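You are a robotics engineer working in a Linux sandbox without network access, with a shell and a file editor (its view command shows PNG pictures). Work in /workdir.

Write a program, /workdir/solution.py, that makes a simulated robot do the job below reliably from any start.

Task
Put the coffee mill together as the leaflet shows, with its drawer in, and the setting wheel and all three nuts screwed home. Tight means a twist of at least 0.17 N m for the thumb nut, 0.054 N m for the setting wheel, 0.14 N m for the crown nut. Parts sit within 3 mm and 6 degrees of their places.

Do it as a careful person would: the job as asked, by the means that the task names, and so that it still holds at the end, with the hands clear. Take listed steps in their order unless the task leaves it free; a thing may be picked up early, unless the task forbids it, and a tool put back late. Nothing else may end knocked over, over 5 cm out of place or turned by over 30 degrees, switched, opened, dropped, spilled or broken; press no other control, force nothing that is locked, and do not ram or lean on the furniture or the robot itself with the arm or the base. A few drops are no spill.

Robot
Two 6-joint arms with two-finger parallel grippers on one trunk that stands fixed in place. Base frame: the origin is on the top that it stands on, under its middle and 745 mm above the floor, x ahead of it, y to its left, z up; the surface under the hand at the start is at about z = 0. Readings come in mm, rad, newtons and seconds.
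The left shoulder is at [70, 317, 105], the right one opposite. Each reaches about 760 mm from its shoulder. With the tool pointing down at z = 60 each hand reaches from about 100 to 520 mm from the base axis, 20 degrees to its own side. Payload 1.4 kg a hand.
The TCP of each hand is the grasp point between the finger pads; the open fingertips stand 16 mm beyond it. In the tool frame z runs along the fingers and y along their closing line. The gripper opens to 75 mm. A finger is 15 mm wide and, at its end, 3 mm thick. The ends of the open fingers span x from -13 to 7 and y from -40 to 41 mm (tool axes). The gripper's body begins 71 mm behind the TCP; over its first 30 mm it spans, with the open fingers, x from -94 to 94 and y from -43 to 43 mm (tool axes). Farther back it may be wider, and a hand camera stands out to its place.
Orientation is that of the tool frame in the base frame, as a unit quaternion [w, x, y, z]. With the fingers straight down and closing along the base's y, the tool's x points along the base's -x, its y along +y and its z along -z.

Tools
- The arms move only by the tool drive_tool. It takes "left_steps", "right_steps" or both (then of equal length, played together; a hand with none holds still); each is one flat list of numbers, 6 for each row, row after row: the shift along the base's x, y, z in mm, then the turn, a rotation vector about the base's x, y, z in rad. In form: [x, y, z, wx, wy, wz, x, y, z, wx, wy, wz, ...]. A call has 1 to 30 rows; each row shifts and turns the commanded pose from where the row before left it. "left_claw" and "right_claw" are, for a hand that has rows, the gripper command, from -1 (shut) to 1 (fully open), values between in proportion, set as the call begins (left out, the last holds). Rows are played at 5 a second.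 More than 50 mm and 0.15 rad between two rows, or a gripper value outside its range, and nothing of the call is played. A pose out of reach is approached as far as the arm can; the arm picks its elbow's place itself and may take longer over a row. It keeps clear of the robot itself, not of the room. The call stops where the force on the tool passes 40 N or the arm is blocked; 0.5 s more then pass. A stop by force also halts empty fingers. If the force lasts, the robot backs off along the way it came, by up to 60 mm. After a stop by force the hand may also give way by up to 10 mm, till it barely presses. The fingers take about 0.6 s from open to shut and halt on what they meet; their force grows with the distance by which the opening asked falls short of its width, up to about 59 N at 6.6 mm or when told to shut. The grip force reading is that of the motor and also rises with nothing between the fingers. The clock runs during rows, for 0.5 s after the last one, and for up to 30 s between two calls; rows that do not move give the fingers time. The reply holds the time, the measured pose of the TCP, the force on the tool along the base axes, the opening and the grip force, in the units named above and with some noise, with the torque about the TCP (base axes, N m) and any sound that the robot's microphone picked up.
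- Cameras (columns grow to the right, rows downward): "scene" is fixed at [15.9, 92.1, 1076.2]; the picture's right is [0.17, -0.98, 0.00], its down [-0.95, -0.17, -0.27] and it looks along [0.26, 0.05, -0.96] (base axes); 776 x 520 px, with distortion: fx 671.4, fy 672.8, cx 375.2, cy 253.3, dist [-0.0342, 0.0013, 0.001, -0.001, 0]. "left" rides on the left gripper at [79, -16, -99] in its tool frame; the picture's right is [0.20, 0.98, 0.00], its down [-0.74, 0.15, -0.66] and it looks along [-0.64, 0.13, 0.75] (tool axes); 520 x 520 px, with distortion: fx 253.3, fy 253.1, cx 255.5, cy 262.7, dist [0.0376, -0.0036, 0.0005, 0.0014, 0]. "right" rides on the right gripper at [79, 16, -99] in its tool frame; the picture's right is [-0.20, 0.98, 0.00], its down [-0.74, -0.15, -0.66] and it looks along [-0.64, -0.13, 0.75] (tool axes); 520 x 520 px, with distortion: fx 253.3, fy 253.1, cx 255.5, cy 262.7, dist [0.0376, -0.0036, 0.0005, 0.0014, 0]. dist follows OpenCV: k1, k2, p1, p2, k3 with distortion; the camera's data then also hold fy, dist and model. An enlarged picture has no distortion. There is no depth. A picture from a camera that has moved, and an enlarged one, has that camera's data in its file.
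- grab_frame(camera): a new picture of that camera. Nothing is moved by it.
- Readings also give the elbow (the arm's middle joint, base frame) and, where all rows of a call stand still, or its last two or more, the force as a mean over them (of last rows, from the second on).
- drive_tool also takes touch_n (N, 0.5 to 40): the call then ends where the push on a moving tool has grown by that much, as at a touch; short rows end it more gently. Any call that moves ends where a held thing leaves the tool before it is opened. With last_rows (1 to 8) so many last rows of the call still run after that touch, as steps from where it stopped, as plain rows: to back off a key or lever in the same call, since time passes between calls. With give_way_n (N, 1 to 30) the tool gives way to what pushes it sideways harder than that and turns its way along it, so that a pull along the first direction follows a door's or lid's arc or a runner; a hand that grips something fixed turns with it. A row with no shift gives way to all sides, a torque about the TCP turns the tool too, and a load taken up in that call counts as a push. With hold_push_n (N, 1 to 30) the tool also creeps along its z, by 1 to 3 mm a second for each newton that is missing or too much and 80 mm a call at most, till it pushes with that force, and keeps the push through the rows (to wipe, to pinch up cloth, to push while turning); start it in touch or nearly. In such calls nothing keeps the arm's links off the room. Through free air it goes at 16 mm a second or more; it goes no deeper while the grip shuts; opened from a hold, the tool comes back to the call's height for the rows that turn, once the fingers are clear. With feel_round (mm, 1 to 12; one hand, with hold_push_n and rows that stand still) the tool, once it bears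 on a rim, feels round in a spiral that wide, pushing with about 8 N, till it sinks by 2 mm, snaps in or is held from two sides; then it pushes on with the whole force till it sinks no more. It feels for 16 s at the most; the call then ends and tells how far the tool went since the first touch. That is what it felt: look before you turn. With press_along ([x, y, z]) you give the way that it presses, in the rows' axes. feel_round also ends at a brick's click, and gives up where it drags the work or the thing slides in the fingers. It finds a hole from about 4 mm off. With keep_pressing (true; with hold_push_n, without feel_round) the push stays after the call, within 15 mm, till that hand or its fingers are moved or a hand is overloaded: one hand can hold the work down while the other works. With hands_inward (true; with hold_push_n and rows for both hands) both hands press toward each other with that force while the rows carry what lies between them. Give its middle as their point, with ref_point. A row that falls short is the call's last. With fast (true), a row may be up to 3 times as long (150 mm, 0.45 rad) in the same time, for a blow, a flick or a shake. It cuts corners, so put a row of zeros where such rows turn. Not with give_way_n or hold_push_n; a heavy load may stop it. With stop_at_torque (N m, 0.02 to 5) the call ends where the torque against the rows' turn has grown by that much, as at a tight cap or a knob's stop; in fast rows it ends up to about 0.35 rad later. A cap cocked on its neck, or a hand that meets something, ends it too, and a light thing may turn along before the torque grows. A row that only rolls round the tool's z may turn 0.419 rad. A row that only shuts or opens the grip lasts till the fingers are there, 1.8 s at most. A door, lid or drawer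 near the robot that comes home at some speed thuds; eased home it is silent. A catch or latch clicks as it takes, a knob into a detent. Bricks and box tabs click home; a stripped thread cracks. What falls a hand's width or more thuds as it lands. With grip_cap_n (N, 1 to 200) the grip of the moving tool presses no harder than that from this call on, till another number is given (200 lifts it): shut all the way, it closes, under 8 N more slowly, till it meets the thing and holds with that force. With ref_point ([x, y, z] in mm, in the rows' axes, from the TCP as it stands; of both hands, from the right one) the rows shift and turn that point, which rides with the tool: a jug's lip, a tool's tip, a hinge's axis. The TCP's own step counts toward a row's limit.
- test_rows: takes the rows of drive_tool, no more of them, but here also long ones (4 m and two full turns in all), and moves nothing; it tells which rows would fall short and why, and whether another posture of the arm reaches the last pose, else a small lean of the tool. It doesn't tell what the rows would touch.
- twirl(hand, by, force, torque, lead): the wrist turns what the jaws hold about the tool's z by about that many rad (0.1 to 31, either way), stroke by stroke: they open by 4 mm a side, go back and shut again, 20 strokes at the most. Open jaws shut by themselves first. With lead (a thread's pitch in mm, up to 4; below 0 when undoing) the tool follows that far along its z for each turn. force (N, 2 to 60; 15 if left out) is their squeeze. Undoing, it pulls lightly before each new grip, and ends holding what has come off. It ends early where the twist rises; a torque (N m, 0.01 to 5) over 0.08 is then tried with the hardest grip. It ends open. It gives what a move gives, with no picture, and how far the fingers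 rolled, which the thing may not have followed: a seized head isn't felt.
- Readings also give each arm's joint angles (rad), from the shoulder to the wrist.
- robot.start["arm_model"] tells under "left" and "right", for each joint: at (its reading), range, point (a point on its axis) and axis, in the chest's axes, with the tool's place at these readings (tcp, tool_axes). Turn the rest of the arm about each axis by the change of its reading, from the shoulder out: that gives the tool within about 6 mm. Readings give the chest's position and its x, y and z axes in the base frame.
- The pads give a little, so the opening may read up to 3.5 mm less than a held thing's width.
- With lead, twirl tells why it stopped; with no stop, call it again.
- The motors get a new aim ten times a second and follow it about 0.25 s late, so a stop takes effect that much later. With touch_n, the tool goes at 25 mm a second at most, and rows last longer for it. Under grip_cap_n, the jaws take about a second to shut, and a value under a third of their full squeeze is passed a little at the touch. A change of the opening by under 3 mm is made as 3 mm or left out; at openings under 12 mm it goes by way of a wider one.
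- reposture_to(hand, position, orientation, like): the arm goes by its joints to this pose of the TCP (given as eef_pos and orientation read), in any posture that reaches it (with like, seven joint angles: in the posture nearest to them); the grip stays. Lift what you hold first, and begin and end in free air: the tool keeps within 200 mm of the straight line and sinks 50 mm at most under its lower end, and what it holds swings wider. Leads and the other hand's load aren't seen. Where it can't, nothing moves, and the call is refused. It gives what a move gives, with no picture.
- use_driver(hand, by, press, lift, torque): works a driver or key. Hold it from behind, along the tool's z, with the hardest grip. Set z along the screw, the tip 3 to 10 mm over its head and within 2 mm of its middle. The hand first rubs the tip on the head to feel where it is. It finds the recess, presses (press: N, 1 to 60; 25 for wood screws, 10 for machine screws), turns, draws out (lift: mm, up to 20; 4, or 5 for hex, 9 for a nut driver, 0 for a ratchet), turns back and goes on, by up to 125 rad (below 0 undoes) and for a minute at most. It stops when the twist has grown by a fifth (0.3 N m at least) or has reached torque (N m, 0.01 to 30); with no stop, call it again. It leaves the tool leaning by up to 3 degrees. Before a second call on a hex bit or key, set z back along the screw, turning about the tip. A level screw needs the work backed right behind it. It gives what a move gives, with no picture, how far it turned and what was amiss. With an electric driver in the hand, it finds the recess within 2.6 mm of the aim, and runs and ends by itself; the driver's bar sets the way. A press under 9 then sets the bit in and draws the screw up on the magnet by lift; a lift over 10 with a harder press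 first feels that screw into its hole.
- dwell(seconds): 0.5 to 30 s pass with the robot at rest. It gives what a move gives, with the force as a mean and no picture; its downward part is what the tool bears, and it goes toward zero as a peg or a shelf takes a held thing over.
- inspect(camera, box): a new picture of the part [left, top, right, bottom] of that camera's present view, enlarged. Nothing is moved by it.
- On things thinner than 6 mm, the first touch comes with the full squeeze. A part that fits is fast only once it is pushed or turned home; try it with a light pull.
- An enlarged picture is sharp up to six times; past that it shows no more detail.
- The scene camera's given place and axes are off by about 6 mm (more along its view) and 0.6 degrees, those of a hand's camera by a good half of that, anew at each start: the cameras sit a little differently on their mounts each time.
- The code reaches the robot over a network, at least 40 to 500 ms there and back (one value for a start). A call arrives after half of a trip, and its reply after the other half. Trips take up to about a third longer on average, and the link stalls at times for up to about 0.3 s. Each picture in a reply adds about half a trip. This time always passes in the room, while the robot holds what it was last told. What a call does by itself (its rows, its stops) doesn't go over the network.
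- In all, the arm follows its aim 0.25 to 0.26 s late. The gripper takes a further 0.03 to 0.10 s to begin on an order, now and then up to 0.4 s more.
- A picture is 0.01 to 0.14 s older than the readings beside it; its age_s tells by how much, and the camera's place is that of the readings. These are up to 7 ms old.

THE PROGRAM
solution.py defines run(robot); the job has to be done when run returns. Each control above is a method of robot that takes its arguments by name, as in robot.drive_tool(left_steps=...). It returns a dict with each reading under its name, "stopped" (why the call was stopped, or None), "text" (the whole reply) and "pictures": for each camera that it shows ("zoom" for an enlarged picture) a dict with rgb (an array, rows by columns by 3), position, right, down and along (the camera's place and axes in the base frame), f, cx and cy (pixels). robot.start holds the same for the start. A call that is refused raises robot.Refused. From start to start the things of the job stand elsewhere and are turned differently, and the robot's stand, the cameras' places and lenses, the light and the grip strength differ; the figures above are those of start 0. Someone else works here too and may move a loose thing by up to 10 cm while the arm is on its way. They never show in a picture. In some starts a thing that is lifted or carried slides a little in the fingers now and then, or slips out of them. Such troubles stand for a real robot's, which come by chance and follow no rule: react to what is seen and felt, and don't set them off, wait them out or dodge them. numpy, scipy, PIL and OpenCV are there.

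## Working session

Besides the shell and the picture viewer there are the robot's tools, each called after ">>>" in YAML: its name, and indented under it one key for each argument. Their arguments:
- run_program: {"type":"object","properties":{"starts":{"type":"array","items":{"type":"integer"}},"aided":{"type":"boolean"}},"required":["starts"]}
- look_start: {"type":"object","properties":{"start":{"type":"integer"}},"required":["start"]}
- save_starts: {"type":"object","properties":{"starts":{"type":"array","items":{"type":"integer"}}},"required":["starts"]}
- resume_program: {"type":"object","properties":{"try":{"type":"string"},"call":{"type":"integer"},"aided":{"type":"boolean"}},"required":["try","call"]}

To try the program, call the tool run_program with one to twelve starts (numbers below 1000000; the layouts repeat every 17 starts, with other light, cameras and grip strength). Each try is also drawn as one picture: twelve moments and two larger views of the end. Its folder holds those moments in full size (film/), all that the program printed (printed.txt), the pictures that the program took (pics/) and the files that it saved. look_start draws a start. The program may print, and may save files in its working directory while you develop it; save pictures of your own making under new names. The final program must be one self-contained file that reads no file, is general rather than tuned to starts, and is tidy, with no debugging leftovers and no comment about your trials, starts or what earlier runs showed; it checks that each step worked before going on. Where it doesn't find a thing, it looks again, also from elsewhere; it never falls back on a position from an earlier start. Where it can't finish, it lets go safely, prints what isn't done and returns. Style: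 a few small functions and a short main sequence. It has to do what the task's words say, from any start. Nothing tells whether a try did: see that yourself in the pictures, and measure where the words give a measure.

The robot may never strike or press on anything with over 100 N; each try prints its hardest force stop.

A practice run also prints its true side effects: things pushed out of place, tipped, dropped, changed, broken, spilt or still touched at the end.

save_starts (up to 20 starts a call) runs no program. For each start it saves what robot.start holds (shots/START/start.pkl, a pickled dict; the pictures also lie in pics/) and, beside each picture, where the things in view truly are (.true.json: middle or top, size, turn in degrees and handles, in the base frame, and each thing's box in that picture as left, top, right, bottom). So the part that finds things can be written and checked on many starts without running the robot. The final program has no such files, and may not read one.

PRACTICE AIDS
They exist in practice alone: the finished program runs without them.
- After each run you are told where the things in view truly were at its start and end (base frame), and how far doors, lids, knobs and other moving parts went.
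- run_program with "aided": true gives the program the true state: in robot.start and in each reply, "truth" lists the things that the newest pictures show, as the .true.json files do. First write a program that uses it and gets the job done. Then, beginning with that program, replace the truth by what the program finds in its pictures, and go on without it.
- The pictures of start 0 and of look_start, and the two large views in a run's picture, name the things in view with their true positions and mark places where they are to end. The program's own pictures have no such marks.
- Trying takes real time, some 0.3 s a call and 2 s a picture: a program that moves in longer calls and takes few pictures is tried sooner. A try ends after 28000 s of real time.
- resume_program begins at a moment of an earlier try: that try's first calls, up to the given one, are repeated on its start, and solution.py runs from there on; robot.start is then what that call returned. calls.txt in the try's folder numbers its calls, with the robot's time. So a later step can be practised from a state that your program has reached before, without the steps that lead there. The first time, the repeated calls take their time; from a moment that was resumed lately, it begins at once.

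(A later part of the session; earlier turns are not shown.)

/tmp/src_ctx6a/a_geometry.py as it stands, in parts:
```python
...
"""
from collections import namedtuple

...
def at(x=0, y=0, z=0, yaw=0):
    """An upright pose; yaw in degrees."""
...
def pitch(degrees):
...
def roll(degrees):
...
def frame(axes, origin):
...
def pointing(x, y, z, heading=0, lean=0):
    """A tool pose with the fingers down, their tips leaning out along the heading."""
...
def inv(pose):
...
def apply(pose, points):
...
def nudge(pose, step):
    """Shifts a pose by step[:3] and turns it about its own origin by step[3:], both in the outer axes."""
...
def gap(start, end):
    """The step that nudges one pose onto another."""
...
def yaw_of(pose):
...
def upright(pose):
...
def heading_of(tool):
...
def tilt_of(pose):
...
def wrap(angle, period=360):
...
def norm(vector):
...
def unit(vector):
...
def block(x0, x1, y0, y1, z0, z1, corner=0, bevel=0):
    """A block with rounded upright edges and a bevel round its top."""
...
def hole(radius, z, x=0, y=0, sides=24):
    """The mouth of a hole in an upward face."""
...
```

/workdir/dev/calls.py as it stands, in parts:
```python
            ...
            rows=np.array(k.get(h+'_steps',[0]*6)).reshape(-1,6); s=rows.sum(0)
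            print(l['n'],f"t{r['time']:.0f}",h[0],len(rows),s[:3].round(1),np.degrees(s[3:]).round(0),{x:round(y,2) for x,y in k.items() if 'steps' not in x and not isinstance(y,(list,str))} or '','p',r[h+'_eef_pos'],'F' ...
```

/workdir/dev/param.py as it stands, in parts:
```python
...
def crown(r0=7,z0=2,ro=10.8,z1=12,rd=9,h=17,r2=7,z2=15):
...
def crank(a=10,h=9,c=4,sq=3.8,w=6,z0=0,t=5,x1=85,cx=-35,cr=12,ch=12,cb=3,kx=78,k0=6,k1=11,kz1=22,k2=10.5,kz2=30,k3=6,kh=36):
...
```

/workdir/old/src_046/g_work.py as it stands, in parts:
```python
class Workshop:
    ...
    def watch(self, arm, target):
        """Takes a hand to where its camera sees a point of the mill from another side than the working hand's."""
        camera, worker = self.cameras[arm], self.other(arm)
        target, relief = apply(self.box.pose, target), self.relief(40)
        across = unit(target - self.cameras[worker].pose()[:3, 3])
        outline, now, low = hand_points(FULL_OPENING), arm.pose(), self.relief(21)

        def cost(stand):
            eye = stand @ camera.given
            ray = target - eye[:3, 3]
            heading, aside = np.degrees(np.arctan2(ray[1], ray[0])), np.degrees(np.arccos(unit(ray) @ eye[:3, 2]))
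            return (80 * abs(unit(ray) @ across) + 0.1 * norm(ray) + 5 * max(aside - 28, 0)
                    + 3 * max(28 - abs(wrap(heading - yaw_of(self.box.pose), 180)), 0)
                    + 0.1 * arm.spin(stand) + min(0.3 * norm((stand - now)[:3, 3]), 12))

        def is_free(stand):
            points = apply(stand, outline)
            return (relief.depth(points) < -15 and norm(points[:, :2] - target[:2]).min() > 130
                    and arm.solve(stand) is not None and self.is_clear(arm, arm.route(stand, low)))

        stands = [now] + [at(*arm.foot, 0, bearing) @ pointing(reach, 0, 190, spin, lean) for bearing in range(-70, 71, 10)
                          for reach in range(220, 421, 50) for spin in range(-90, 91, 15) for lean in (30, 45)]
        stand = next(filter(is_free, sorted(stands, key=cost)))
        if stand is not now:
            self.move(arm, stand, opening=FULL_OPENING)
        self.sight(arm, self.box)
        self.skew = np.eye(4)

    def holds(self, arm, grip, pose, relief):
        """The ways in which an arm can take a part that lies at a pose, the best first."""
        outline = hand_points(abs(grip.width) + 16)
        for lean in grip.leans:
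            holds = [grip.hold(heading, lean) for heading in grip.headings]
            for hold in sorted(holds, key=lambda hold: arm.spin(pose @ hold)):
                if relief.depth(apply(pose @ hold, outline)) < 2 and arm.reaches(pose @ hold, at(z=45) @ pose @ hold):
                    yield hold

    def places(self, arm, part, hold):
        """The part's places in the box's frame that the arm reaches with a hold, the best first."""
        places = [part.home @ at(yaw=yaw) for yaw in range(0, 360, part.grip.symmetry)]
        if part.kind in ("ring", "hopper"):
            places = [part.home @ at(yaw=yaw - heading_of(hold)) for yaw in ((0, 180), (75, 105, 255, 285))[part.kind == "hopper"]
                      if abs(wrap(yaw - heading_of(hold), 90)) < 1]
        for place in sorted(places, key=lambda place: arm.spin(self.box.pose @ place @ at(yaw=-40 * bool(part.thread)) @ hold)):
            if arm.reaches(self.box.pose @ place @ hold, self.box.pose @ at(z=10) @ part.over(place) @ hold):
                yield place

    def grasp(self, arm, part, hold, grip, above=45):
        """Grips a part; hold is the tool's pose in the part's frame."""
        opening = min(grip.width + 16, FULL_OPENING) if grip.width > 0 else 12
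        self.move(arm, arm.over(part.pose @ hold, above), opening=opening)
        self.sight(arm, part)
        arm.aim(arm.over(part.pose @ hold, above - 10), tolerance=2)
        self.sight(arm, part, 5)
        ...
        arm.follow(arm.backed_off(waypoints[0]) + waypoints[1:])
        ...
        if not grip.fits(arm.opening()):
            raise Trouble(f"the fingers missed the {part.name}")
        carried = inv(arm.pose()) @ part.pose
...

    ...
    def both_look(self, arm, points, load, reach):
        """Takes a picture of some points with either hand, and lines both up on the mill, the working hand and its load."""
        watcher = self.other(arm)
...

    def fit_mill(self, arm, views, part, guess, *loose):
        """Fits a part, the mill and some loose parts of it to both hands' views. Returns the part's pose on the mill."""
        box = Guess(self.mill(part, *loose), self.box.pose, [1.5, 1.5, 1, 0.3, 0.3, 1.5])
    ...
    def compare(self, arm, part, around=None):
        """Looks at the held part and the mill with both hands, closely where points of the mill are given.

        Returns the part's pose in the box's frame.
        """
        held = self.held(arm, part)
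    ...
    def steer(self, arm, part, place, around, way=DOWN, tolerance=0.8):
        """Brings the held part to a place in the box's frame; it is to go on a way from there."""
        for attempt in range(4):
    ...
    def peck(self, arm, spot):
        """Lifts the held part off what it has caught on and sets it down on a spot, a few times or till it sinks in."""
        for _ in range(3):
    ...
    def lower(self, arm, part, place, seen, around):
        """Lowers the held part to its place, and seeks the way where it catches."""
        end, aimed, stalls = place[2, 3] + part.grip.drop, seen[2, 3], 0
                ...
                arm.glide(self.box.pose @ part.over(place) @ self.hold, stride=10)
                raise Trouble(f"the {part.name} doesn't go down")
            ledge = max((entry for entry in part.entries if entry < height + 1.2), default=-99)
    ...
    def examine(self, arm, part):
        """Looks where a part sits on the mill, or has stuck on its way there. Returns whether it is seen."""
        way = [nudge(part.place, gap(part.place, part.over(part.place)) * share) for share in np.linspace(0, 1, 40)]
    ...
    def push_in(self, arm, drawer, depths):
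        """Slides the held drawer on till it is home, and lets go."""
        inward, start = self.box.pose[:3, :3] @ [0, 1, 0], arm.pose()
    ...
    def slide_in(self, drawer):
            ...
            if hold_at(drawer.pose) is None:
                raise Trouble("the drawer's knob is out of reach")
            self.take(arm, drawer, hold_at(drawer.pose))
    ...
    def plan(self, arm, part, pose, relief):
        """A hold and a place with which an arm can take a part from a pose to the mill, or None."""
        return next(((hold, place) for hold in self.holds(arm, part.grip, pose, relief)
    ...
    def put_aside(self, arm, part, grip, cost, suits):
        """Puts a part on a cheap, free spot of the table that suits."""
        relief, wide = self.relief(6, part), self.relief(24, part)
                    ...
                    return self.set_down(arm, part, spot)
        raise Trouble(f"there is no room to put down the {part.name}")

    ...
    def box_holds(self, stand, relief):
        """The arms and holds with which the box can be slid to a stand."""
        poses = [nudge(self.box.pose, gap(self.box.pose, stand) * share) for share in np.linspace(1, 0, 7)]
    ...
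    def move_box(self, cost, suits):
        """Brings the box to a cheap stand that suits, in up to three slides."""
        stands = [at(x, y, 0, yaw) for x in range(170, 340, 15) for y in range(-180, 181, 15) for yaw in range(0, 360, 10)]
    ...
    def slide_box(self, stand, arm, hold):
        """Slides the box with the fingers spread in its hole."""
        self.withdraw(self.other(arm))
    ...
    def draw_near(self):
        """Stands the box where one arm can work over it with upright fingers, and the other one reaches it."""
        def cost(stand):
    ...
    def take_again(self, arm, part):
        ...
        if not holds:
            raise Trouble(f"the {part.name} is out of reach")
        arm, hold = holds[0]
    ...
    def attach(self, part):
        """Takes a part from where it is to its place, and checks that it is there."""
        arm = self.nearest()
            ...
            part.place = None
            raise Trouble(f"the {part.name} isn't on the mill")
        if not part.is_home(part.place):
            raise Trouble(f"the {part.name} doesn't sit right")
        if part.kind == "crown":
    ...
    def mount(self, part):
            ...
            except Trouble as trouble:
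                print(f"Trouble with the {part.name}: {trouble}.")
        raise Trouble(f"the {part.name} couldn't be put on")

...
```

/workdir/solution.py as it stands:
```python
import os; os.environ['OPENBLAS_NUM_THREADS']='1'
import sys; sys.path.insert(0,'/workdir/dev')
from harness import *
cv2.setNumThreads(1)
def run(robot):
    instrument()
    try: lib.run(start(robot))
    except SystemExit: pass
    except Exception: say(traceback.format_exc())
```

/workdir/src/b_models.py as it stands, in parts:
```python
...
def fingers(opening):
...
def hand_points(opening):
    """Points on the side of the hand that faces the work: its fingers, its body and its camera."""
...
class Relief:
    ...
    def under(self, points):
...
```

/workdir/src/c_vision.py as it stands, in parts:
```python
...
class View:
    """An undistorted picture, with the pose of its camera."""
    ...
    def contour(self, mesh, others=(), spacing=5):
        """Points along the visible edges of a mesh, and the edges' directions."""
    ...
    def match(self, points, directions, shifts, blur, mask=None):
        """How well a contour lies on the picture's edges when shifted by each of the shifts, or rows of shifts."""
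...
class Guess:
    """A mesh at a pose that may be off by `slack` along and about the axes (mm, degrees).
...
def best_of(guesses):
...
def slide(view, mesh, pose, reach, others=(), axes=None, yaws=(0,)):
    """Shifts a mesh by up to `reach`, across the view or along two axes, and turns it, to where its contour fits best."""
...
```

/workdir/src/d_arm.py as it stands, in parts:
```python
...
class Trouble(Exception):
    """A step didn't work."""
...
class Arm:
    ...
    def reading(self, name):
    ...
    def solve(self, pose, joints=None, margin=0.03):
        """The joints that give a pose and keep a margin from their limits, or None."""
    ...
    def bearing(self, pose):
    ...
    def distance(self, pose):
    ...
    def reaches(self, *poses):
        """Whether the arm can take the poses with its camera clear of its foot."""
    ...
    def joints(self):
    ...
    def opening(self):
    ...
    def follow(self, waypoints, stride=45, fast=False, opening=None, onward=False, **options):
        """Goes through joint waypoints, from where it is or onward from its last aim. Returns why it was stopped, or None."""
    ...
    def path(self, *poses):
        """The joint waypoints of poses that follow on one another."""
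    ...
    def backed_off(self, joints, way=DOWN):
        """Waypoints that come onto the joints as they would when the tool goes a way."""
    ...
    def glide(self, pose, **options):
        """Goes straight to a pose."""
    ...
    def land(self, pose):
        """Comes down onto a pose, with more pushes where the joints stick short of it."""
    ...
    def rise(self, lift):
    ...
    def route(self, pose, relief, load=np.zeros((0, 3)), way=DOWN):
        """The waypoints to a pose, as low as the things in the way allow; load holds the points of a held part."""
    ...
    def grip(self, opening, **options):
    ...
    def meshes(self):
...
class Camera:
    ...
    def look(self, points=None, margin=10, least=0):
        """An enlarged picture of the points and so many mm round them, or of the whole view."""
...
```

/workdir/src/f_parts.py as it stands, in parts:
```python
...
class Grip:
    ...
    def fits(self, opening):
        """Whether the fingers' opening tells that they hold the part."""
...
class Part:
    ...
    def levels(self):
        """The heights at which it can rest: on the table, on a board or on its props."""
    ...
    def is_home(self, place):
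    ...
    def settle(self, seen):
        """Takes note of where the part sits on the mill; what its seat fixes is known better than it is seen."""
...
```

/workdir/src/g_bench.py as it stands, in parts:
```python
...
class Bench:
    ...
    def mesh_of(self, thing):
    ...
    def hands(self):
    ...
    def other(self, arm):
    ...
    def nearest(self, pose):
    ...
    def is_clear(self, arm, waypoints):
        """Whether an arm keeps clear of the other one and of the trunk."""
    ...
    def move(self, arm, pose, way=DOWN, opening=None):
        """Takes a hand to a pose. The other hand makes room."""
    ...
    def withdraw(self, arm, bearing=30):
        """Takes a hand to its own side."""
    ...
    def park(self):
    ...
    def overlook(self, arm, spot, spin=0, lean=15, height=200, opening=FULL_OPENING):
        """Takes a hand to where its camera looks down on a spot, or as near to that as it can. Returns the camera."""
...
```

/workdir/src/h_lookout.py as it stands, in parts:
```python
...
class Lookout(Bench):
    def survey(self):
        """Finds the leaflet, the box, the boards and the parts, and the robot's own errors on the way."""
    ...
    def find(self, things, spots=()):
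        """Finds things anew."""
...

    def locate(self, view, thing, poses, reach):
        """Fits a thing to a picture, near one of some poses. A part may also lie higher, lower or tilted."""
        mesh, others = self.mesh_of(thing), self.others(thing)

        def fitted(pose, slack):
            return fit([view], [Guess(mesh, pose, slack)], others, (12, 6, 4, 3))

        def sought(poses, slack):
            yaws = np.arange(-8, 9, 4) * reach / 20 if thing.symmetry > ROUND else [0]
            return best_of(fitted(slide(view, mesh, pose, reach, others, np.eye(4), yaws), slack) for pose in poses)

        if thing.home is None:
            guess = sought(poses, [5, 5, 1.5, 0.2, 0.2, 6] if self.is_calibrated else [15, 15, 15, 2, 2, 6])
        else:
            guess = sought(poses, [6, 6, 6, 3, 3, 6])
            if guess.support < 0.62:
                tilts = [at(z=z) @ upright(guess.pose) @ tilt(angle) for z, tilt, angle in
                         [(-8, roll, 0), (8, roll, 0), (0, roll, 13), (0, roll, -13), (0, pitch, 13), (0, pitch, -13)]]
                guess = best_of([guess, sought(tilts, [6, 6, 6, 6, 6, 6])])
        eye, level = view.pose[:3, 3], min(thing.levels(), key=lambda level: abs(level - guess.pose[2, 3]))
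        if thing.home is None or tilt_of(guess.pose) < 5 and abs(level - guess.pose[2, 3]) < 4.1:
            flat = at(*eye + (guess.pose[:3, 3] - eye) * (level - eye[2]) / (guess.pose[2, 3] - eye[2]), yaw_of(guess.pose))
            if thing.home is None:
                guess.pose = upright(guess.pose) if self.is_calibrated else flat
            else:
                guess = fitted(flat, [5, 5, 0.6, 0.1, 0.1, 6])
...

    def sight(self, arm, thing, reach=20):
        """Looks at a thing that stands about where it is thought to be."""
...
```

```bash
cd /workdir && python - <<'E'
p='src/h_lookout.py'; s=open(p).read()
a=s.index('    def locate('); b=s.index('    def sight(')
s=s[:a]+'''    def locate(self, view, thing, poses, reach):
        """Fits a thing to a picture, near one of some poses. A part may also lie higher, lower or tilted."""
        mesh, others = self.mesh_of(thing), self.others(thing)
        yaws = np.arange(-2, 3) * reach / 5 if thing.symmetry > ROUND and reach > 10 else [0]

        def sought(poses, slack):
            starts = (slide(view, mesh, pose, reach, others, np.eye(4), yaws) for pose in poses)
            return best_of(fit([view], [Guess(mesh, start, slack)], others, (12, 6, 4, 3)) for start in starts)

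        guess, is_part = sought(poses, [8, 8, 8, 2, 2, 6]), thing in self.parts
        if is_part and guess.support < 0.62:
            changes = [at(z=-8), at(z=8), roll(13), roll(-13), pitch(13), pitch(-13)]
            guess = best_of([guess, sought([upright(guess.pose) @ change for change in changes], [8, 8, 8, 6, 6, 6])])
        eye, (*_, height) = view.pose[:3, 3], guess.pose[:3, 3]
        level = min(thing.levels(), key=lambda level: abs(level - height))
        if not is_part or tilt_of(guess.pose) < 5 and abs(level - height) < 4.1:
            flat = at(*eye + (guess.pose[:3, 3] - eye) * (level - eye[2]) / (height - eye[2]), yaw_of(guess.pose))
            resting = fit([view], [Guess(mesh, flat, [5, 5, 0.8, 0.1, 0.1, 6])], others, (6, 3))
            if resting.support > guess.support - 0.1:
                guess, flat = resting, upright(resting.pose)
            if guess is resting or not is_part:
                guess.pose = flat
        return guess

'''+s[b:]
open(p,'w').write(s)
E
cat > src/i_handling.py <<'E'


# ---------------------------------------------------------------- taking things up and putting them down

class Handling(Lookout):
    def holds(self, arm, grip, pose, relief):
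        """The ways in which an arm can take a part that lies at a pose, the best first."""
        outline = hand_points(abs(grip.width) + 16)
        for lean in grip.leans:
            holds = [grip.hold(heading, lean) for heading in grip.headings]
            for hold in sorted(holds, key=lambda hold: arm.spin(pose @ hold)):
                if relief.depth(apply(pose @ hold, outline)) < 3 and arm.reaches(pose @ hold, at(z=45) @ pose @ hold):
                    yield hold

    def approach(self, arm, thing, hold, opening, above=45):
        """Brings a hand down to a pose in the frame of a thing, looking at the thing on the way."""
        self.move(arm, arm.over(thing.pose @ hold, above), opening=opening)
        self.sight(arm, thing)
        arm.aim(arm.over(thing.pose @ hold, above - 10), tolerance=2)
        self.sight(arm, thing, 5)
        waypoints = arm.path(*[arm.over(thing.pose @ hold, z) for z in np.linspace(above - 12, 0, 4)])
        arm.follow(arm.backed_off(waypoints[0]) + waypoints[1:], stride=25)
        arm.land(thing.pose @ hold)

    def grasp(self, arm, part, hold, grip, above=45):
        """Grips a part; hold is the tool's pose in the part's frame. Where the fingers miss it, they go deeper."""
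        self.approach(arm, part, hold, grip.open, above)
        if not grip.fits(arm.grip(grip.shut)):
            arm.grip(grip.open)
            arm.land(at(z=-3) @ part.pose @ hold)
            if not grip.fits(arm.grip(grip.shut)):
                arm.grip(grip.open)
                raise Trouble(f"the fingers missed the {part.name}")
        carried = inv(arm.pose()) @ part.pose
        self.holder, self.load, self.grip = arm, part, grip
        self.hold = inv(at(0, -apply(carried, grip.point)[1]) @ carried)

    def take(self, arm, part, hold, grip):
        self.grasp(arm, part, hold, grip)
        part.origin = part.pose
        arm.shift(z=30)
        self.check_hold()

    def release(self, arm, grip):
        arm.grip(min(grip.width + 10, FULL_OPENING) if grip.width > 0 else 20)
        self.holder = None

    def set_down(self, spot):
        """Sets the held part down on a spot."""
        arm = self.holder
        self.move(arm, at(z=22) @ spot @ self.hold)
        self.check_hold()
        arm.aim(at(z=15) @ spot @ self.hold)
        arm.glide(spot @ self.hold, stride=6)
        arm.land(at(z=1) @ spot @ self.hold)
        self.load.pose = spot
        self.release(arm, self.grip)
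        arm.rise(50)

    def held(self, pose=None):
        """A guess of where the held part is."""
        if not self.grip.fits(self.holder.opening()):
            raise Trouble(f"the {self.load.name} has slipped")
        tool = self.holder.pose()
        return Guess(self.load.mesh, tool @ inv(self.hold) if pose is None else pose, [1.5, 0.7, 1.5, 1, 3, 2], tool[:3, :3])

    def check_hold(self):
        """Looks how the held part lies between the fingers, where it may have slid or swung."""
        part, tool, others = self.load, self.holder.pose(), self.others(self.load)
        pose = self.held().pose
        view = self.cameras[self.holder].look(apply(pose, part.mesh.points), 12)
        pivot = tool @ at(z=10)
        for swings in ([0], range(-30, 31, 5)):
            swung = [pivot @ pitch(swing) @ inv(pivot) @ pose for swing in swings]
            starts = [pose] + [slide(view, part.mesh, start, 10, others, tool @ roll(90)) for start in swung]
            guess = best_of(fit([view], [self.held(start)], others, (14, 7, 4, 3)) for start in starts)
            if guess.support > 0.65:
                break
        if guess.support < 0.45:
            raise Trouble(f"the {part.name} isn't seen between the fingers")
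        self.hold, part.pose = inv(guess.pose) @ tool, guess.pose

    def put_aside(self, arm, part, grip, cost, suits):
        """Puts a part on a cheap, free spot of the table that suits."""
        relief, wide = self.relief(6, part), self.relief(24, part)
        spots = [at(x, y, 0, yaw) for x in range(120, 400, 15) for y in range(-540, 541, 15) for yaw in range(0, 360, 30)]
        spots = sorted((spot for spot in spots if not wide.under(apply(spot, part.mesh.points)).any()), key=cost)
        for hold in self.holds(arm, grip, part.pose, relief):
            for spot in spots[:3000]:
                if (arm.spin(spot @ hold) < 70 and arm.reaches(spot @ hold) and suits(spot)
                        and relief.depth(apply(spot @ hold, hand_points(abs(grip.width) + 16))) < 3):
                    self.take(arm, part, hold, grip)
                    return self.set_down(spot)
        raise Trouble(f"there is no room to put down the {part.name}")

    def box_holds(self, stand, relief):
        """The arms and holds with which the box can be slid to a stand."""
        poses = [nudge(self.box.pose, gap(self.box.pose, stand) * share) for share in np.linspace(1, 0, 7)]
        foot = np.mgrid[-72:73:12, -87:70:12, 0:1].reshape(3, -1).T
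        if any(relief.under(apply(pose, foot)).any() for pose in poses[:-2]):
            return
        for lean in self.box.grip.leans:
            for arm in sorted(self.arms, key=lambda arm: arm.distance(stand)):
                for heading in self.box.grip.headings:
                    hold = self.box.grip.hold(heading, lean)
                    if arm.reaches(*[pose @ hold for pose in poses[::2]]):
                        yield arm, hold

    def move_box(self, cost, suits):
        """Brings the box to a cheap stand that suits, in up to three slides."""
        stands = [at(x, y, 0, yaw) for x in range(170, 340, 15) for y in range(-180, 181, 15) for yaw in range(0, 360, 10)]
        costs, relief = np.array([cost(stand) for stand in stands]), self.relief(12, self.box)
        for _ in range(3):
            now = cost(self.box.pose) if suits(self.box.pose) else np.inf
            ways = np.array([norm(stand[:2, 3] - self.box.pose[:2, 3]) + abs(wrap(yaw_of(stand) - yaw_of(self.box.pose)))
                             for stand in stands])
            better = (stands[k] for k in np.argsort(costs + 0.15 * ways) if costs[k] < now - 40)
            way = next(((stand, *way) for stand in better if suits(stand) for way in self.box_holds(stand, relief)), None)
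            if way is None:
                break
            self.slide_box(*way)

    def slide_box(self, stand, arm, hold):
        """Slides the box with the fingers spread in its hole."""
        self.withdraw(self.other(arm))
        self.grasp(arm, self.box, hold, self.box.grip, 95)
        self.holder = None
        step, hold = gap(self.box.pose, stand) * [1, 1, 0, 0, 0, 1], inv(self.box.pose) @ at(z=-2) @ arm.pose()
        arm.follow(arm.path(*[nudge(self.box.pose, step * k / 8) @ hold for k in range(1, 9)]), stride=15)
        goal = arm.aimed
        for _ in range(3):
            arm.follow([arm.aimed + 0.7 * (goal - arm.joints())], stride=15, onward=True)
        arm.follow([arm.joints()], onward=True)
        moved = arm.pose() @ inv(hold)
        self.box.pose = at(*moved[:2, 3], 0, yaw_of(moved))
        arm.grip(10)
        arm.rise(100)
        self.sight(arm, self.box)
E
cat > src/j_fitting.py <<'E'


# ---------------------------------------------------------------- putting parts on the mill, while the other hand watches

class Fitting(Handling):
    def watch(self, arm, target):
        """Takes a hand to where its camera sees a point of the mill from another side than the working hand's."""
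        camera, worker = self.cameras[arm], self.other(arm)
        target, wide, low = apply(self.box.pose, target), self.relief(40), self.relief(21)
        across, outline, now = unit(target - self.cameras[worker].pose()[:3, 3]), hand_points(FULL_OPENING), arm.pose()
        stands = [now] + [at(*arm.foot, 0, bearing) @ pointing(reach, 0, 190, spin, lean) for bearing in range(-70, 71, 10)
                          for reach in range(220, 421, 50) for spin in range(-90, 91, 15) for lean in (30, 45)]
        around = target + np.vstack([np.eye(3), -np.eye(3), np.zeros(3)]) * 18
        hidden = View(camera.picture, camera.given @ camera.mount).hidden(
            np.vstack([apply(inv(stand), around) for stand in stands]), [fingers(FULL_OPENING)]).reshape(len(stands), -1)

        def cost(stand):
            eye = stand @ camera.given
            ray = target - eye[:3, 3]
            heading, aside = np.degrees(np.arctan2(ray[1], ray[0])), np.degrees(np.arccos(unit(ray) @ eye[:3, 2]))
            return (80 * abs(unit(ray) @ across) + 0.1 * norm(ray) + 5 * max(aside - 28, 0)
                    + 3 * max(28 - abs(wrap(heading - yaw_of(self.box.pose), 180)), 0)
                    + 0.1 * arm.spin(stand) + min(0.3 * norm((stand - now)[:3, 3]), 12))

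        def is_free(stand):
            points = apply(stand, outline)
            return (wide.depth(points) < -15 and norm(points[:, :2] - target[:2]).min() > 130
                    and arm.solve(stand) is not None and self.is_clear(arm, arm.route(stand, low)))

        order = np.argsort([cost(stand) for stand in stands] + 10 * hidden.sum(1))
        stand = next((stands[k] for k in order if is_free(stands[k])), now)
        if stand is not now:
            self.move(arm, stand, opening=FULL_OPENING)
        self.sight(arm, self.box)
        self.skew = np.eye(4)

    def both_look(self, arm, points, load, reach):
        """Takes a picture of some points with either hand, and lines both up on the mill, the working hand and its load."""
        watcher = self.other(arm)
        own = self.cameras[arm].look(points, least=100)
        side = self.cameras[watcher].look(apply(inv(self.skew), points), least=110)
        side.pose = self.skew @ side.pose
        hand, mill = sum(load, arm.meshes()[0]), self.mill()
        self.box.pose = slide(side, mill, self.box.pose, reach, [hand, *self.hands()])
        stand, shifts = mill.moved(self.box.pose), np.mgrid[-6:7, -6:7, -5:6].reshape(3, -1).T * reach / 6
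        score = (own.match(*own.contour(stand, [hand, *self.hands()], 9), shifts, 3)
                 + side.match(*side.contour(hand, [stand, *watcher.meshes()], 9), -shifts, 3))
        shift = at(*shifts[score.argmax()])
        self.box.pose, side.pose = shift @ self.box.pose, shift @ side.pose
        return own, side

    def fit_mill(self, arm, views, part, guess, *loose):
        """Fits a part, the mill and some loose parts of it to both hands' views. Returns the part's pose on the mill."""
        box = Guess(self.mill(part, *loose), self.box.pose, [1.5, 1.5, 1, 0.3, 0.3, 1.5])
        box.first = upright(box.pose)
        mates = [Guess(mate.mesh, self.box.pose @ mate.place, [0.5, 0.5, 0.5, 0.3, 0.3, 3]) for mate in loose]
        fit(views, [guess, box, *mates], self.others(part, self.box), (12, 6, 4, 3))
        if box.support < 0.48:
            raise Trouble("the mill isn't where it was")
        self.skew, self.box.pose = views[1].pose @ inv(self.cameras[self.other(arm)].pose()), box.pose
        for mate, found in zip(loose, mates):
            if found.support > 0.5 and mate.is_home(inv(box.pose) @ found.pose):
                mate.settle(inv(box.pose) @ found.pose)
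        return inv(box.pose) @ guess.pose

    def compare(self, around=None):
        """Looks at the held part and the mill with both hands, closely where points of the mill are given.

        Returns the part's pose in the box's frame.
        """
        arm, part = self.holder, self.load
        for again in (False, True):
            held = self.held()
            load = part.mesh.moved(held.pose)
            points = np.vstack([load.points, apply(self.box.pose, self.mill().points if around is None else around)])
            views = self.both_look(arm, points, [load], 9 if around is None or again else 4)
            seen = self.fit_mill(arm, views, part, held, *([part.mate] if part.mate and around is not None else []))
            if held.support > 0.58 or again:
                break
            self.check_hold()
        self.hold, part.pose = inv(held.pose) @ arm.pose(), held.pose
        return seen

    def centred(self, place, height):
        """A place of the held part, moved to a height and onto the axis of its mate."""
        part, place = self.load, at(z=height - place[2, 3]) @ place
        if part.mate and (part.kind != "bridge" or height > 141):
            place[:2, 3] = part.mate.place[:2, 3]
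        return place

    def steer(self, place, around, way=DOWN, tolerance=0.8):
        """Brings the held part to a place in the box's frame; it is to go on a way from there."""
        for attempt in range(4):
            seen = self.compare(around if attempt else None)
            place = self.centred(place, place[2, 3])
            if self.load.symmetry == ROUND:
                place = at(*place[:3, 3], yaw_of(seen))
            miss = gap(place, seen)
            if attempt and norm(np.cross(miss[:3], way)) < tolerance and abs(miss[:3] @ way) < 3.5 and norm(miss[3:]) < 0.02:
                return seen
            self.holder.aim(self.box.pose @ place @ self.hold, self.box.pose[:3, :3] @ way, tolerance - 0.1, inv(self.hold))
        return self.compare(around)

    def present(self, place):
        """Brings the held part over its place, in line with it. Returns where it is, and the points to look at."""
        arm, part, over = self.holder, self.load, self.load.over(place)
        goal = self.box.pose @ over @ self.hold
        outline = np.vstack([apply(goal, hand_points(arm.opening())), apply(self.box.pose @ over, part.mesh.points)])
        above = max(self.relief(10, part).depth(outline) + 12, 8)
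        self.move(arm, arm.over(goal, above))
        self.watch(self.other(arm), over[:3, 3])
        self.check_hold()
        if above > 20:
            self.compare()
            arm.glide(self.box.pose @ at(z=above - 8) @ over @ self.hold)
            arm.glide(self.box.pose @ at(z=6) @ over @ self.hold)
        around = apply(over, part.mesh.points * [1, 1, 0] - [0, 0, 20])
        return self.steer(over, around), around

    def peck(self, spot):
        """Lifts the held part off what it has caught on and sets it down on a spot, a few times or till it sinks in."""
        arm = self.holder
        for _ in range(3):
            held = arm.pose() @ inv(self.hold)
            if held[2, 3] < spot[2, 3] - 1.2:
                break
            tool = nudge(held, 0.6 * gap(held, spot) * [1, 1, 0, 1, 1, 1]) @ self.hold
            lifted, down = arm.path(at(z=13) @ tool, tool)
            arm.follow([lifted, *arm.backed_off(lifted), down], stride=7)

    def rub(self, round_):
        """Moves the held part to and fro over the ledge that it rests on; the shaft in its hole keeps it from straying."""
        arm, held = self.holder, self.holder.pose() @ inv(self.hold)
        twist = np.radians(3 * round_ if self.load is self.crank else 1)
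        for heading in 55 * round_ + np.array([0, 90]):
            step = np.r_[(8 + round_) * at(yaw=heading)[:3, 0], 0, 0, twist]
            start = arm.pose() @ inv(self.hold)
            if start[2, 3] > held[2, 3] - 1.2:
                arm.follow(arm.path(*[nudge(start, way * step) @ self.hold for way in (1, -1, 0)]), stride=5)

    def lower(self, place, seen, around):
        """Lowers the held part to its place, and seeks the way where it catches."""
        part = self.load
        end, aimed, stalls = place[2, 3] + part.grip.drop, seen[2, 3], 0
        while (height := seen[2, 3]) > end + 1.5:
            if stalls > 9:
                raise Trouble(f"the {part.name} doesn't go down")
            ledge = max((entry for entry in part.entries if entry < height + 1.2), default=-99)
            miss = gap(seen, self.centred(place, height)) * [1, 1, 0, 1, 1, part.symmetry > ROUND]
            if height - aimed < 3 + (stalls > 2) * 4 or not stalls and height > ledge + 1.2:
                bottom = max(end - 2, height - 20, ledge - 5 if height < ledge + 7 else ledge + 3) - stalls
                self.holder.glide(self.box.pose @ at(z=bottom - aimed) @ nudge(seen, 0.5 * miss) @ self.hold, stride=10)
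                aimed = bottom
            elif height < part.entries[0] - 3 and stalls > 1 and stalls != 6:
                self.rub(stalls - 1)
            else:
                aside = 0.12 * max(stalls - 2, 0) * at(yaw=137 * stalls)[:3, 0]
                self.peck(self.box.pose @ at(*aside) @ nudge(seen, miss))
            seen = self.compare(around)
            stalls = stalls + 1 if seen[2, 3] > height - 1 else 0
        return seen

    def put_down(self, place, seen, around):
        """Lowers the held part to its place and lets go; a threaded one stays in the fingers."""
        arm, part = self.holder, self.load
        seen = self.lower(place, seen, around)
        part.pose = self.holder = None
        if part.thread:
            return part.settle(seen)
        self.release(arm, part.grip)
        part.place = at(*place[:3, 3], yaw_of(seen))
        arm.rise(45)

    def examine(self, arm, part):
        """Looks where a part sits on the mill, or has stuck on its way there. Returns whether it is seen."""
        way = [nudge(part.place, gap(part.place, part.over(part.place)) * share) for share in np.linspace(0, 1, 40)]
        for places in (way[:1], way):
            points = [apply(self.box.pose @ place, part.mesh.points) for place in (at(z=-20) @ places[0], places[-1])]
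            views, others = self.both_look(arm, np.vstack(points), [], 6), self.others(part)
            start = max((self.box.pose @ place for place in places),
                        key=lambda pose: sum(view.score(part.mesh.moved(pose), others) for view in views))
            guess = Guess(part.mesh, start, [1.5, 1.5, 2, 3, 3, 3])
            seen = self.fit_mill(arm, views, part, guess)
            if guess.support > 0.5:
                part.settle(seen)
                return True
        return False

    def push_in(self, depths):
        """Slides the held drawer on till it is home, and lets go."""
        arm, drawer = self.holder, self.drawer
        inward, start, stand = self.box.pose[:3, :3] @ [0, 1, 0], arm.pose(), self.box.pose
        for depth in depths:
            arm.glide(at(*inward * depth) @ at(z=-min(depth / 50, 2)) @ start, stride=12)
            seen = self.compare(self.box.mesh.points)
            if seen[1, 3] > drawer.home[1, 3] - 0.2:
                break
            if seen[1, 3] < drawer.home[1, 3] - 5 and gap(stand, self.box.pose)[:3] @ inward > 7:
                raise Trouble("the drawer pushes the box away")
        self.release(arm, drawer.grip)
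        drawer.place, drawer.pose = seen, None
        arm.shift(*inward * -15 + [0, 0, 40])

    def slide_in(self):
        """Takes the drawer by its knob and puts it into the box. Returns the arm."""
        drawer = self.drawer
        arm, over = self.holder or self.nearest(drawer.pose), drawer.over(drawer.home)
        before = at(0, -18, 8) @ over
        if not self.holder:
            def hold_at(pose):
                return next(self.holds(arm, drawer.grip, pose, relief), None)

            relief = self.relief(6, drawer)
            if hold_at(drawer.pose) is None:
                self.put_aside(arm, drawer, DRAWER_WALL, lambda spot: arm.spin(spot @ drawer.grip.hold(90, 25))
                               + abs(arm.distance(spot) - 260) + 2 * max(330 - norm(gap(spot, self.box.pose)[:2]), 0),
                               lambda spot: hold_at(spot) is not None)
            self.make_way(arm, before)
            if hold_at(drawer.pose) is None:
                raise Trouble("the drawer's knob is out of reach")
            self.take(arm, drawer, hold_at(drawer.pose), drawer.grip)
        self.move(arm, self.box.pose @ before @ self.hold, self.box.pose[:3, :3] @ [0, 1, 0])
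        self.watch(self.other(arm), [0, -90, 40])
        self.check_hold()
        self.steer(over, block(-66, 66, -85, 0, 0, 62).points, (0, 1, 0))
        self.push_in((16, 24, 60, 100, 116, 121, 127))
        return arm

    def make_way(self, arm, before):
        """Stands the box where an arm can slide the drawer in, from a place before it."""
        hold, relief = self.drawer.grip.hold(90, 25), self.relief(12, self.box, self.drawer)
        ends = [at(z=-8) @ before @ hold, self.drawer.home @ hold]
        outline = np.vstack([apply(ends[0], hand_points(35)), apply(at(z=-8) @ before, self.drawer.mesh.points)])

        def cost(stand):
            return sum(3 * max(arm.spin(stand @ end) - 55, 0) + 2 * max(abs(arm.distance(stand @ end) - 310) - 90, 0)
                       for end in ends)

        self.move_box(cost, lambda stand: relief.depth(apply(stand, outline)) < -2
                      and arm.reaches(*[stand @ end for end in ends]))

    def drawer_gap(self, arm):
        """Looks how far the drawer stands out of the box."""
        self.sight(arm, self.box)
        drawer, others = self.drawer, self.others(self.drawer, self.box)
        view = self.cameras[arm].look(apply(self.box.pose, block(-66, 66, -110, -20, 0, 62).points))
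        mill = Guess(self.mill(drawer), slide(view, self.mill(drawer), self.box.pose, 4, others), [2, 2, 1, 0.2, 0.2, 1])
        start = max((mill.pose @ at(0, -out) @ drawer.home for out in range(40)),
                    key=lambda pose: view.score(drawer.mesh.moved(pose), [mill.mesh.moved(mill.pose), *others]))
        guess = fit([view], [Guess(drawer.mesh, start, [1, 2, 0.5, 0.3, 0.3, 1], start[:3, :3]), mill], others, (8, 4, 3))
        return drawer.home[1, 3] - (inv(mill.pose) @ guess.pose)[1, 3]

    def close_drawer(self):
        """Pushes the drawer home with the shut fingertips, if it has crept out."""
        facing = max(self.arms, key=lambda arm: unit(self.box.pose[:2, 3] - arm.foot) @ self.box.pose[:2, 1])
        for _ in range(4):
            self.overlook(facing, self.box.pose @ self.drawer.home, height=170)
            if (out := self.drawer_gap(facing)) < 1.8:
                self.drawer.place = at(0, -max(out, 0)) @ self.drawer.home
                return
            relief, pose = self.relief(3, self.drawer), self.box.pose @ self.drawer.home
            arm, hold = next(((arm, hold) for arm in (facing, self.other(facing))
                              for hold in self.holds(arm, DRAWER_PUSH, pose, relief)
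                              if arm.reaches(pose @ at(0, -out - 10) @ hold)), (None, None))
            if not arm:
                raise Trouble("the drawer's knob is out of reach")
            self.approach(arm, self.box, self.drawer.home @ at(0, -out - 10) @ hold, 0, 70)
            start = arm.pose()
            arm.glide(self.box.pose @ self.drawer.home @ at(0, 11) @ hold, stride=4)
            arm.follow(arm.path(start, arm.over(start, 60)), onward=True)
        raise Trouble("the drawer doesn't stay shut")
E
cat > src/k_screwing.py <<'E'


# ---------------------------------------------------------------- screwing

class Screwing(Fitting):
    def grip_at(self, arm, part, spin):
        """The tool's pose on a threaded part on the mill, turned by so much from the way that the arm points."""
        axis = self.box.pose @ part.place
        return at(*axis[:3, 3], arm.bearing(axis)) @ part.grip.hold(spin, 20)

    def sweep(self, arm, part):
        """The least and the most spin with which an arm can grip a threaded part."""
        spins = [spin for spin in np.arange(-75, 76, 7.5) if arm.reaches(self.grip_at(arm, part, spin))]
        if len(spins) < 6:
            raise Trouble(f"the {arm.side} hand can't turn the {part.name}")
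        return spins[0], spins[-1]

    def room(self, arm, part):
        """How far the hand can still turn a part clockwise."""
        return wrap(heading_of(arm.pose()) - arm.bearing(self.box.pose @ part.place)) - self.sweep(arm, part)[0]

    def arc(self, arm, part, start, angles, push=0):
        """The waypoints that turn a gripped part clockwise by the angles, from a pose of the tool."""
        centre = (self.box.pose @ part.place)[:3, 3]
        centre += start[:3, 1] * ((start[:3, 3] - centre) @ start[:3, 1])
        return arm.path(*[at(*centre, -angle) @ at(*-centre) @ at(z=-push) @ start for angle in angles])

    def regrip(self, arm, part, spin=90):
        """Takes a new grip on a threaded part, at the start of a stroke if no spin is given."""
        if arm.opening() < part.grip.width + 5:
            arm.grip(part.grip.open)
        self.sight(arm, self.box, 6)
        spin = np.clip(spin, *self.sweep(arm, part))
        swing = wrap(heading_of(arm.pose()) - heading_of(self.grip_at(arm, part, spin)))
        if abs(swing) > 10:
            arm.follow(self.arc(arm, part, arm.pose(), np.linspace(0, swing, 12)[1:]))
            self.sight(arm, self.box, 6)
        hold = self.grip_at(arm, part, spin)
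        for _ in range(3):
            if norm(gap(arm.pose(), hold)[:3]) > 2:
                arm.glide(hold)
        if not part.grip.fits(arm.grip(0)):
            raise Trouble(f"the fingers missed the {part.name}")

    def wind(self, arm, part):
        """Turns the gripped part by a stroke. Returns if it resisted; if not, the hand has gone back open."""
        start, angles = arm.pose(), np.arange(0, max(self.room(arm, part), 0) + 4, 7.5)
        stopped = arm.follow(self.arc(arm, part, start, angles, part.thread.push), stop_at_torque=0.25)
        part.place = at(z=part.thread.lead * wrap(heading_of(arm.pose()) - heading_of(start)) / 360) @ part.place
        if not stopped:
            back = self.arc(arm, part, start, [*angles[::-3], 0])
            if part.thread.push:
                arm.follow(back[:1], onward=True)
            arm.follow(back, onward=True, fast=True, opening=part.grip.open)
        return bool(stopped)

    def tighten(self, arm, part):
        """Presses on the gripped part and turns it on in small steps. Returns if the twist came up and stayed."""
        thread, start, room = part.thread, arm.pose(), self.room(arm, part)
        arm.aimed, angle, push, twists = arm.joints(), 0, 0, [0] * thread.steps
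        while angle < room and np.mean(twists[-thread.steps:]) < thread.twist:
            while thread.press and push < 70 and (lack := thread.press - arm.reading("force")[2]) > 0:
                push += np.clip(lack, 2, 12)
                if arm.follow(self.arc(arm, part, start, [angle], push), stride=5, onward=True):
                    return False
            angle += thread.step
            if arm.follow(self.arc(arm, part, start, angle - np.array([2, 1, 0]) * thread.step / 3, push), onward=True):
                return False
            twists.append(min(arm.reading("wrist_torque")[2], 1.5 * thread.twist))
            if angle > 4 * thread.step and np.mean(twists[-3:]) < thread.twist / 2:
                break
        arm.follow(self.arc(arm, part, start, [angle - thread.step / 2]), stride=10, onward=True)
        return np.mean(twists[-thread.steps:]) >= thread.twist

    def screw_home(self, arm, part):
        """Screws a gripped part home stroke by stroke, and lets go."""
        home = part.home[2, 3]
        for stroke in range(40):
            if part.place[2, 3] < home - 0.4 or self.wind(arm, part):
                if self.tighten(arm, part):
                    self.release(arm, part.grip)
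                    return arm.rise(30)
                part.place[2, 3] = max(part.place[2, 3], home - 0.2)
            elif stroke % 6 == 5:
                reckoned = part.place[2, 3]
                self.examine(arm, part)
                if part.place[2, 3] < reckoned + 1.5:
                    part.place[2, 3] = reckoned
            self.regrip(arm, part)
        raise Trouble(f"the {part.name} doesn't get tight")

    def line_up_crank(self, arm, crown):
        """Turns the crank, by the tight crown nut, till its knob is at the box's right."""
        for _ in range(6):
            self.sight(self.other(arm), self.box, 6)
            self.sight(arm, self.box, 6)
            yaw = yaw_of(self.crank.place)
            if abs(yaw) < 2.5:
                return
            yaw = np.clip(yaw, -110, 110)
            self.regrip(arm, crown, yaw / 2)
            arm.follow(self.arc(arm, crown, arm.pose(), np.linspace(0, yaw, 8)))
            self.release(arm, crown.grip)
        raise Trouble("the crank isn't in line")

    def set_square(self, arm):
        """Pinches the spindle's square, which turns its flats in line with the box's sides."""
        hold = min((self.box.pose @ SQUARE.hold(heading, 20) for heading in SQUARE.headings), key=arm.spin)
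        self.move(arm, at(z=25) @ hold, opening=25)
        hold = inv(self.box.pose) @ hold
        for yaw in (0, 30, 0, -30):
            self.sight(arm, self.box, 6)
            arm.aim(self.box.pose @ at(yaw=yaw) @ hold, tolerance=2)
            surplus = arm.grip(0) - SQUARE.width + 1
            if abs(surplus) < 0.8 and yaw:
                arm.glide(self.box.pose @ hold)
            arm.grip(25)
            if abs(surplus) < 0.8:
                arm.shift(z=25)
                return
            hold = at(z=2 * np.sign(surplus)) @ hold
        raise Trouble("the spindle's square can't be turned in line")
E
cat > src/l_workshop.py <<'E'


# ---------------------------------------------------------------- one part after the other

class Workshop(Screwing):
    def draw_near(self):
        """Stands the box where one arm can work over it with upright fingers, and the other one reaches it."""
        def cost(stand):
            near, far = sorted(self.arms, key=lambda arm: arm.distance(stand))
            slant = wrap(yaw_of(stand) - near.bearing(stand))
            return (4 * max(abs(near.distance(stand) - 255) - 15, 0) + 0.5 * far.distance(stand)
                    + 2 * min(abs(slant + 35), abs(slant - 45), 60)
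                    + 2 * max(abs(wrap(yaw_of(stand) - far.bearing(stand), 180)) - 50, 0))

        self.move_box(cost, lambda stand: norm(stand[:2, 3]) > 235)

    def places(self, arm, part, hold):
        """The part's places in the box's frame that the arm reaches with a hold, the best first."""
        yaws = range(0, 360, part.symmetry)
        if part.kind in ("ring", "hopper"):
            headings = (0, 180) if part.kind == "ring" else (75, 105, 255, 285)
            yaws = [heading - heading_of(hold) for heading in headings if abs(wrap(heading - heading_of(hold), 90)) < 7]
        places = [part.home @ at(yaw=yaw) for yaw in yaws]
        for place in sorted(places, key=lambda place: arm.spin(self.box.pose @ place @ at(yaw=-40 * bool(part.thread)) @ hold)):
            if arm.reaches(self.box.pose @ place @ hold, self.box.pose @ at(z=10) @ part.over(place) @ hold):
                yield place

    def plan(self, arm, part, pose, relief):
        """A hold and a place with which an arm can take a part from a pose to the mill, or None."""
        return next(((hold, place) for hold in self.holds(arm, part.grip, pose, relief)
                     for place in self.places(arm, part, hold)), None)

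    def fetch(self, part):
        """Takes up a part, after the other arm has passed it on if need be. Returns the part's place."""
        if self.holder:
            self.check_hold()
            return next(self.places(self.holder, part, self.hold), part.home)
        near, relief = self.nearest(self.box.pose), self.relief(6, part)
        far = self.other(near)
        for arm in (near, far) if not part.thread else (near,):
            if plan := self.plan(arm, part, part.pose, relief):
                break
        else:
            self.put_aside(far, part, part.grip, lambda spot: max(near.distance(spot), far.distance(spot)),
                           lambda spot: self.plan(near, part, spot, relief))
            arm, plan = near, self.plan(near, part, part.pose, relief)
        self.take(arm, part, plan[0], part.grip)
        return plan[1]

    def take_again(self, arm, part):
        """Grips a part that isn't home on the mill yet, and takes it on toward its place. Returns the arm."""
        if part.thread:
            self.move(arm, arm.over(self.grip_at(arm, part, 0), 25), opening=part.grip.open)
            self.watch(self.other(arm), part.place[:3, 3])
            self.regrip(arm, part)
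            return arm
        place, part.pose, part.place = at(*part.home[:3, 3], yaw_of(part.place)), self.box.pose @ part.place, None
        relief = self.relief(3, part)
        arm, hold = next(((arm, hold) for arm in (arm, self.other(arm))
                          for hold in self.holds(arm, part.grip, part.pose, relief)), (None, None))
        if not arm:
            raise Trouble(f"the {part.name} is out of reach")
        self.grasp(arm, part, hold, part.grip)
        self.watch(self.other(arm), place[:3, 3])
        if part is self.drawer:
            self.push_in(range(5, 130, 10))
        else:
            around = apply(place, part.mesh.points)
            self.put_down(place, self.compare(around), around)
        return arm

    def attach(self, part):
        """Takes a part from where it is to its place, and checks that it is there."""
        arm = self.nearest(self.box.pose)
        if part.place is not None and part.is_home(part.place) and not part.thread:
            return
        if part.place is not None:
            arm = self.take_again(arm, part)
        elif part is self.drawer:
            arm = self.slide_in()
        else:
            if part.kind == "seat" and not self.holder:
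                self.draw_near()
                self.close_drawer()
            if part is self.crank and not self.holder:
                self.set_square(arm)
            place, arm = self.fetch(part), self.holder
            self.put_down(place, *self.present(place))
        if part.thread:
            self.screw_home(arm, part)
        if not self.examine(arm, part):
            part.pose, part.place = self.box.pose @ part.place, None
            raise Trouble(f"the {part.name} isn't on the mill")
        if not part.is_home(part.place):
            raise Trouble(f"the {part.name} doesn't sit right")
        if part.kind == "crown":
            self.line_up_crank(arm, part)

    def back_out(self):
        """Draws the held part off the mill, the way it went on."""
        arm, part = self.holder, self.load
        place = inv(self.box.pose) @ arm.pose() @ inv(self.hold)
        way = unit(gap(part.home, part.over(part.home))[:3])
        out = gap(place, part.over(part.home))[:3]
        if norm(np.cross(out, way)) < 25 and out @ way > -10:
            arm.shift(*self.box.pose[:3, :3] @ way * (out @ way + 12), stride=10)

    def free_hands(self):
        """Takes the hands clear of the work; one may keep a part that it holds."""
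        if self.holder and self.grip.fits(self.holder.opening()):
            self.back_out()
        else:
            self.holder = None
        for arm in self.arms:
            if arm is not self.holder and arm.reading("grip_force") > 10 and arm.opening() > 3:
                arm.grip(arm.opening() + 12)
            arm.rise(40)

    def is_on_mill(self, part):
        """Looks for a part on the mill, if it was last seen there."""
        place, arm = inv(self.box.pose) @ part.pose, self.nearest(self.box.pose)
        if norm(gap(place, part.home)[:2]) > (130 if part is self.drawer else 40):
            return False
        part.pose, part.place = None, at(*part.home[:3, 3], yaw_of(place))
        self.overlook(arm, self.box.pose @ part.home)
        self.watch(self.other(arm), part.home[:3, 3])
        if not self.examine(arm, part):
            part.pose, part.place = self.box.pose @ place, None
        return part.place is not None

    def recover(self, part, attempt):
        """Frees the hands, and looks for the mill and for a part anew. A part that won't go on is taken up anew."""
        self.free_hands()
        if self.holder and attempt % 2 == 0 and part.kind != "spindle":
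            self.set_down(part.origin)
        if self.holder:
            self.withdraw(self.holder)
        self.find([self.box], [self.box.pose])
        if part.place is None and not self.holder and not self.is_on_mill(part):
            self.find([part], [part.pose])

    def mount(self, part):
        for attempt in range(7):
            try:
                if attempt:
                    self.recover(part, attempt)
                return self.attach(part)
            except Trouble as trouble:
                print(f"Trouble with the {part.name}: {trouble}.")
        raise Trouble(f"the {part.name} couldn't be put on")

    def let_go(self):
        """Puts a held part back and takes the hands away, as far as that can be done."""
        for step in (self.free_hands, lambda: self.holder and self.set_down(self.load.origin), self.park):
            with suppress(Trouble):
                step()
E
cat > src/m_main.py <<'E'


def run(robot):
    shop = Workshop(robot)
    todo = list(shop.parts)
    try:
        shop.survey()
        while todo:
            shop.mount(todo[0])
            todo.pop(0)
        todo.append(shop.drawer)
        shop.close_drawer()
        shop.park()
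    except Trouble as trouble:
        shop.let_go()
        print(f"Stopped: {trouble}. Not done: {', '.join(part.name for part in todo)}.")
E
sed -i 's/^from collections import namedtuple/from collections import namedtuple\nfrom contextlib import suppress/' src/a_geometry.py
cat > build.sh <<'E'
#!/bin/sh
# build.sh final|dev: writes solution.py
cd /workdir
if [ "$1" = final ]; then cat src/*.py > solution.py; else cp dev/dev_solution.py solution.py; fi
E
chmod +x build.sh; cp solution.py dev/dev_solution.py; python -c "
import sys; sys.path.insert(0,'dev'); import lib; print('ok')"; python -m pyflakes --version 2>&1 | head -1; python --version
```

```text
ok
python3.13: No module named pyflakes
Python 3.13.15
```

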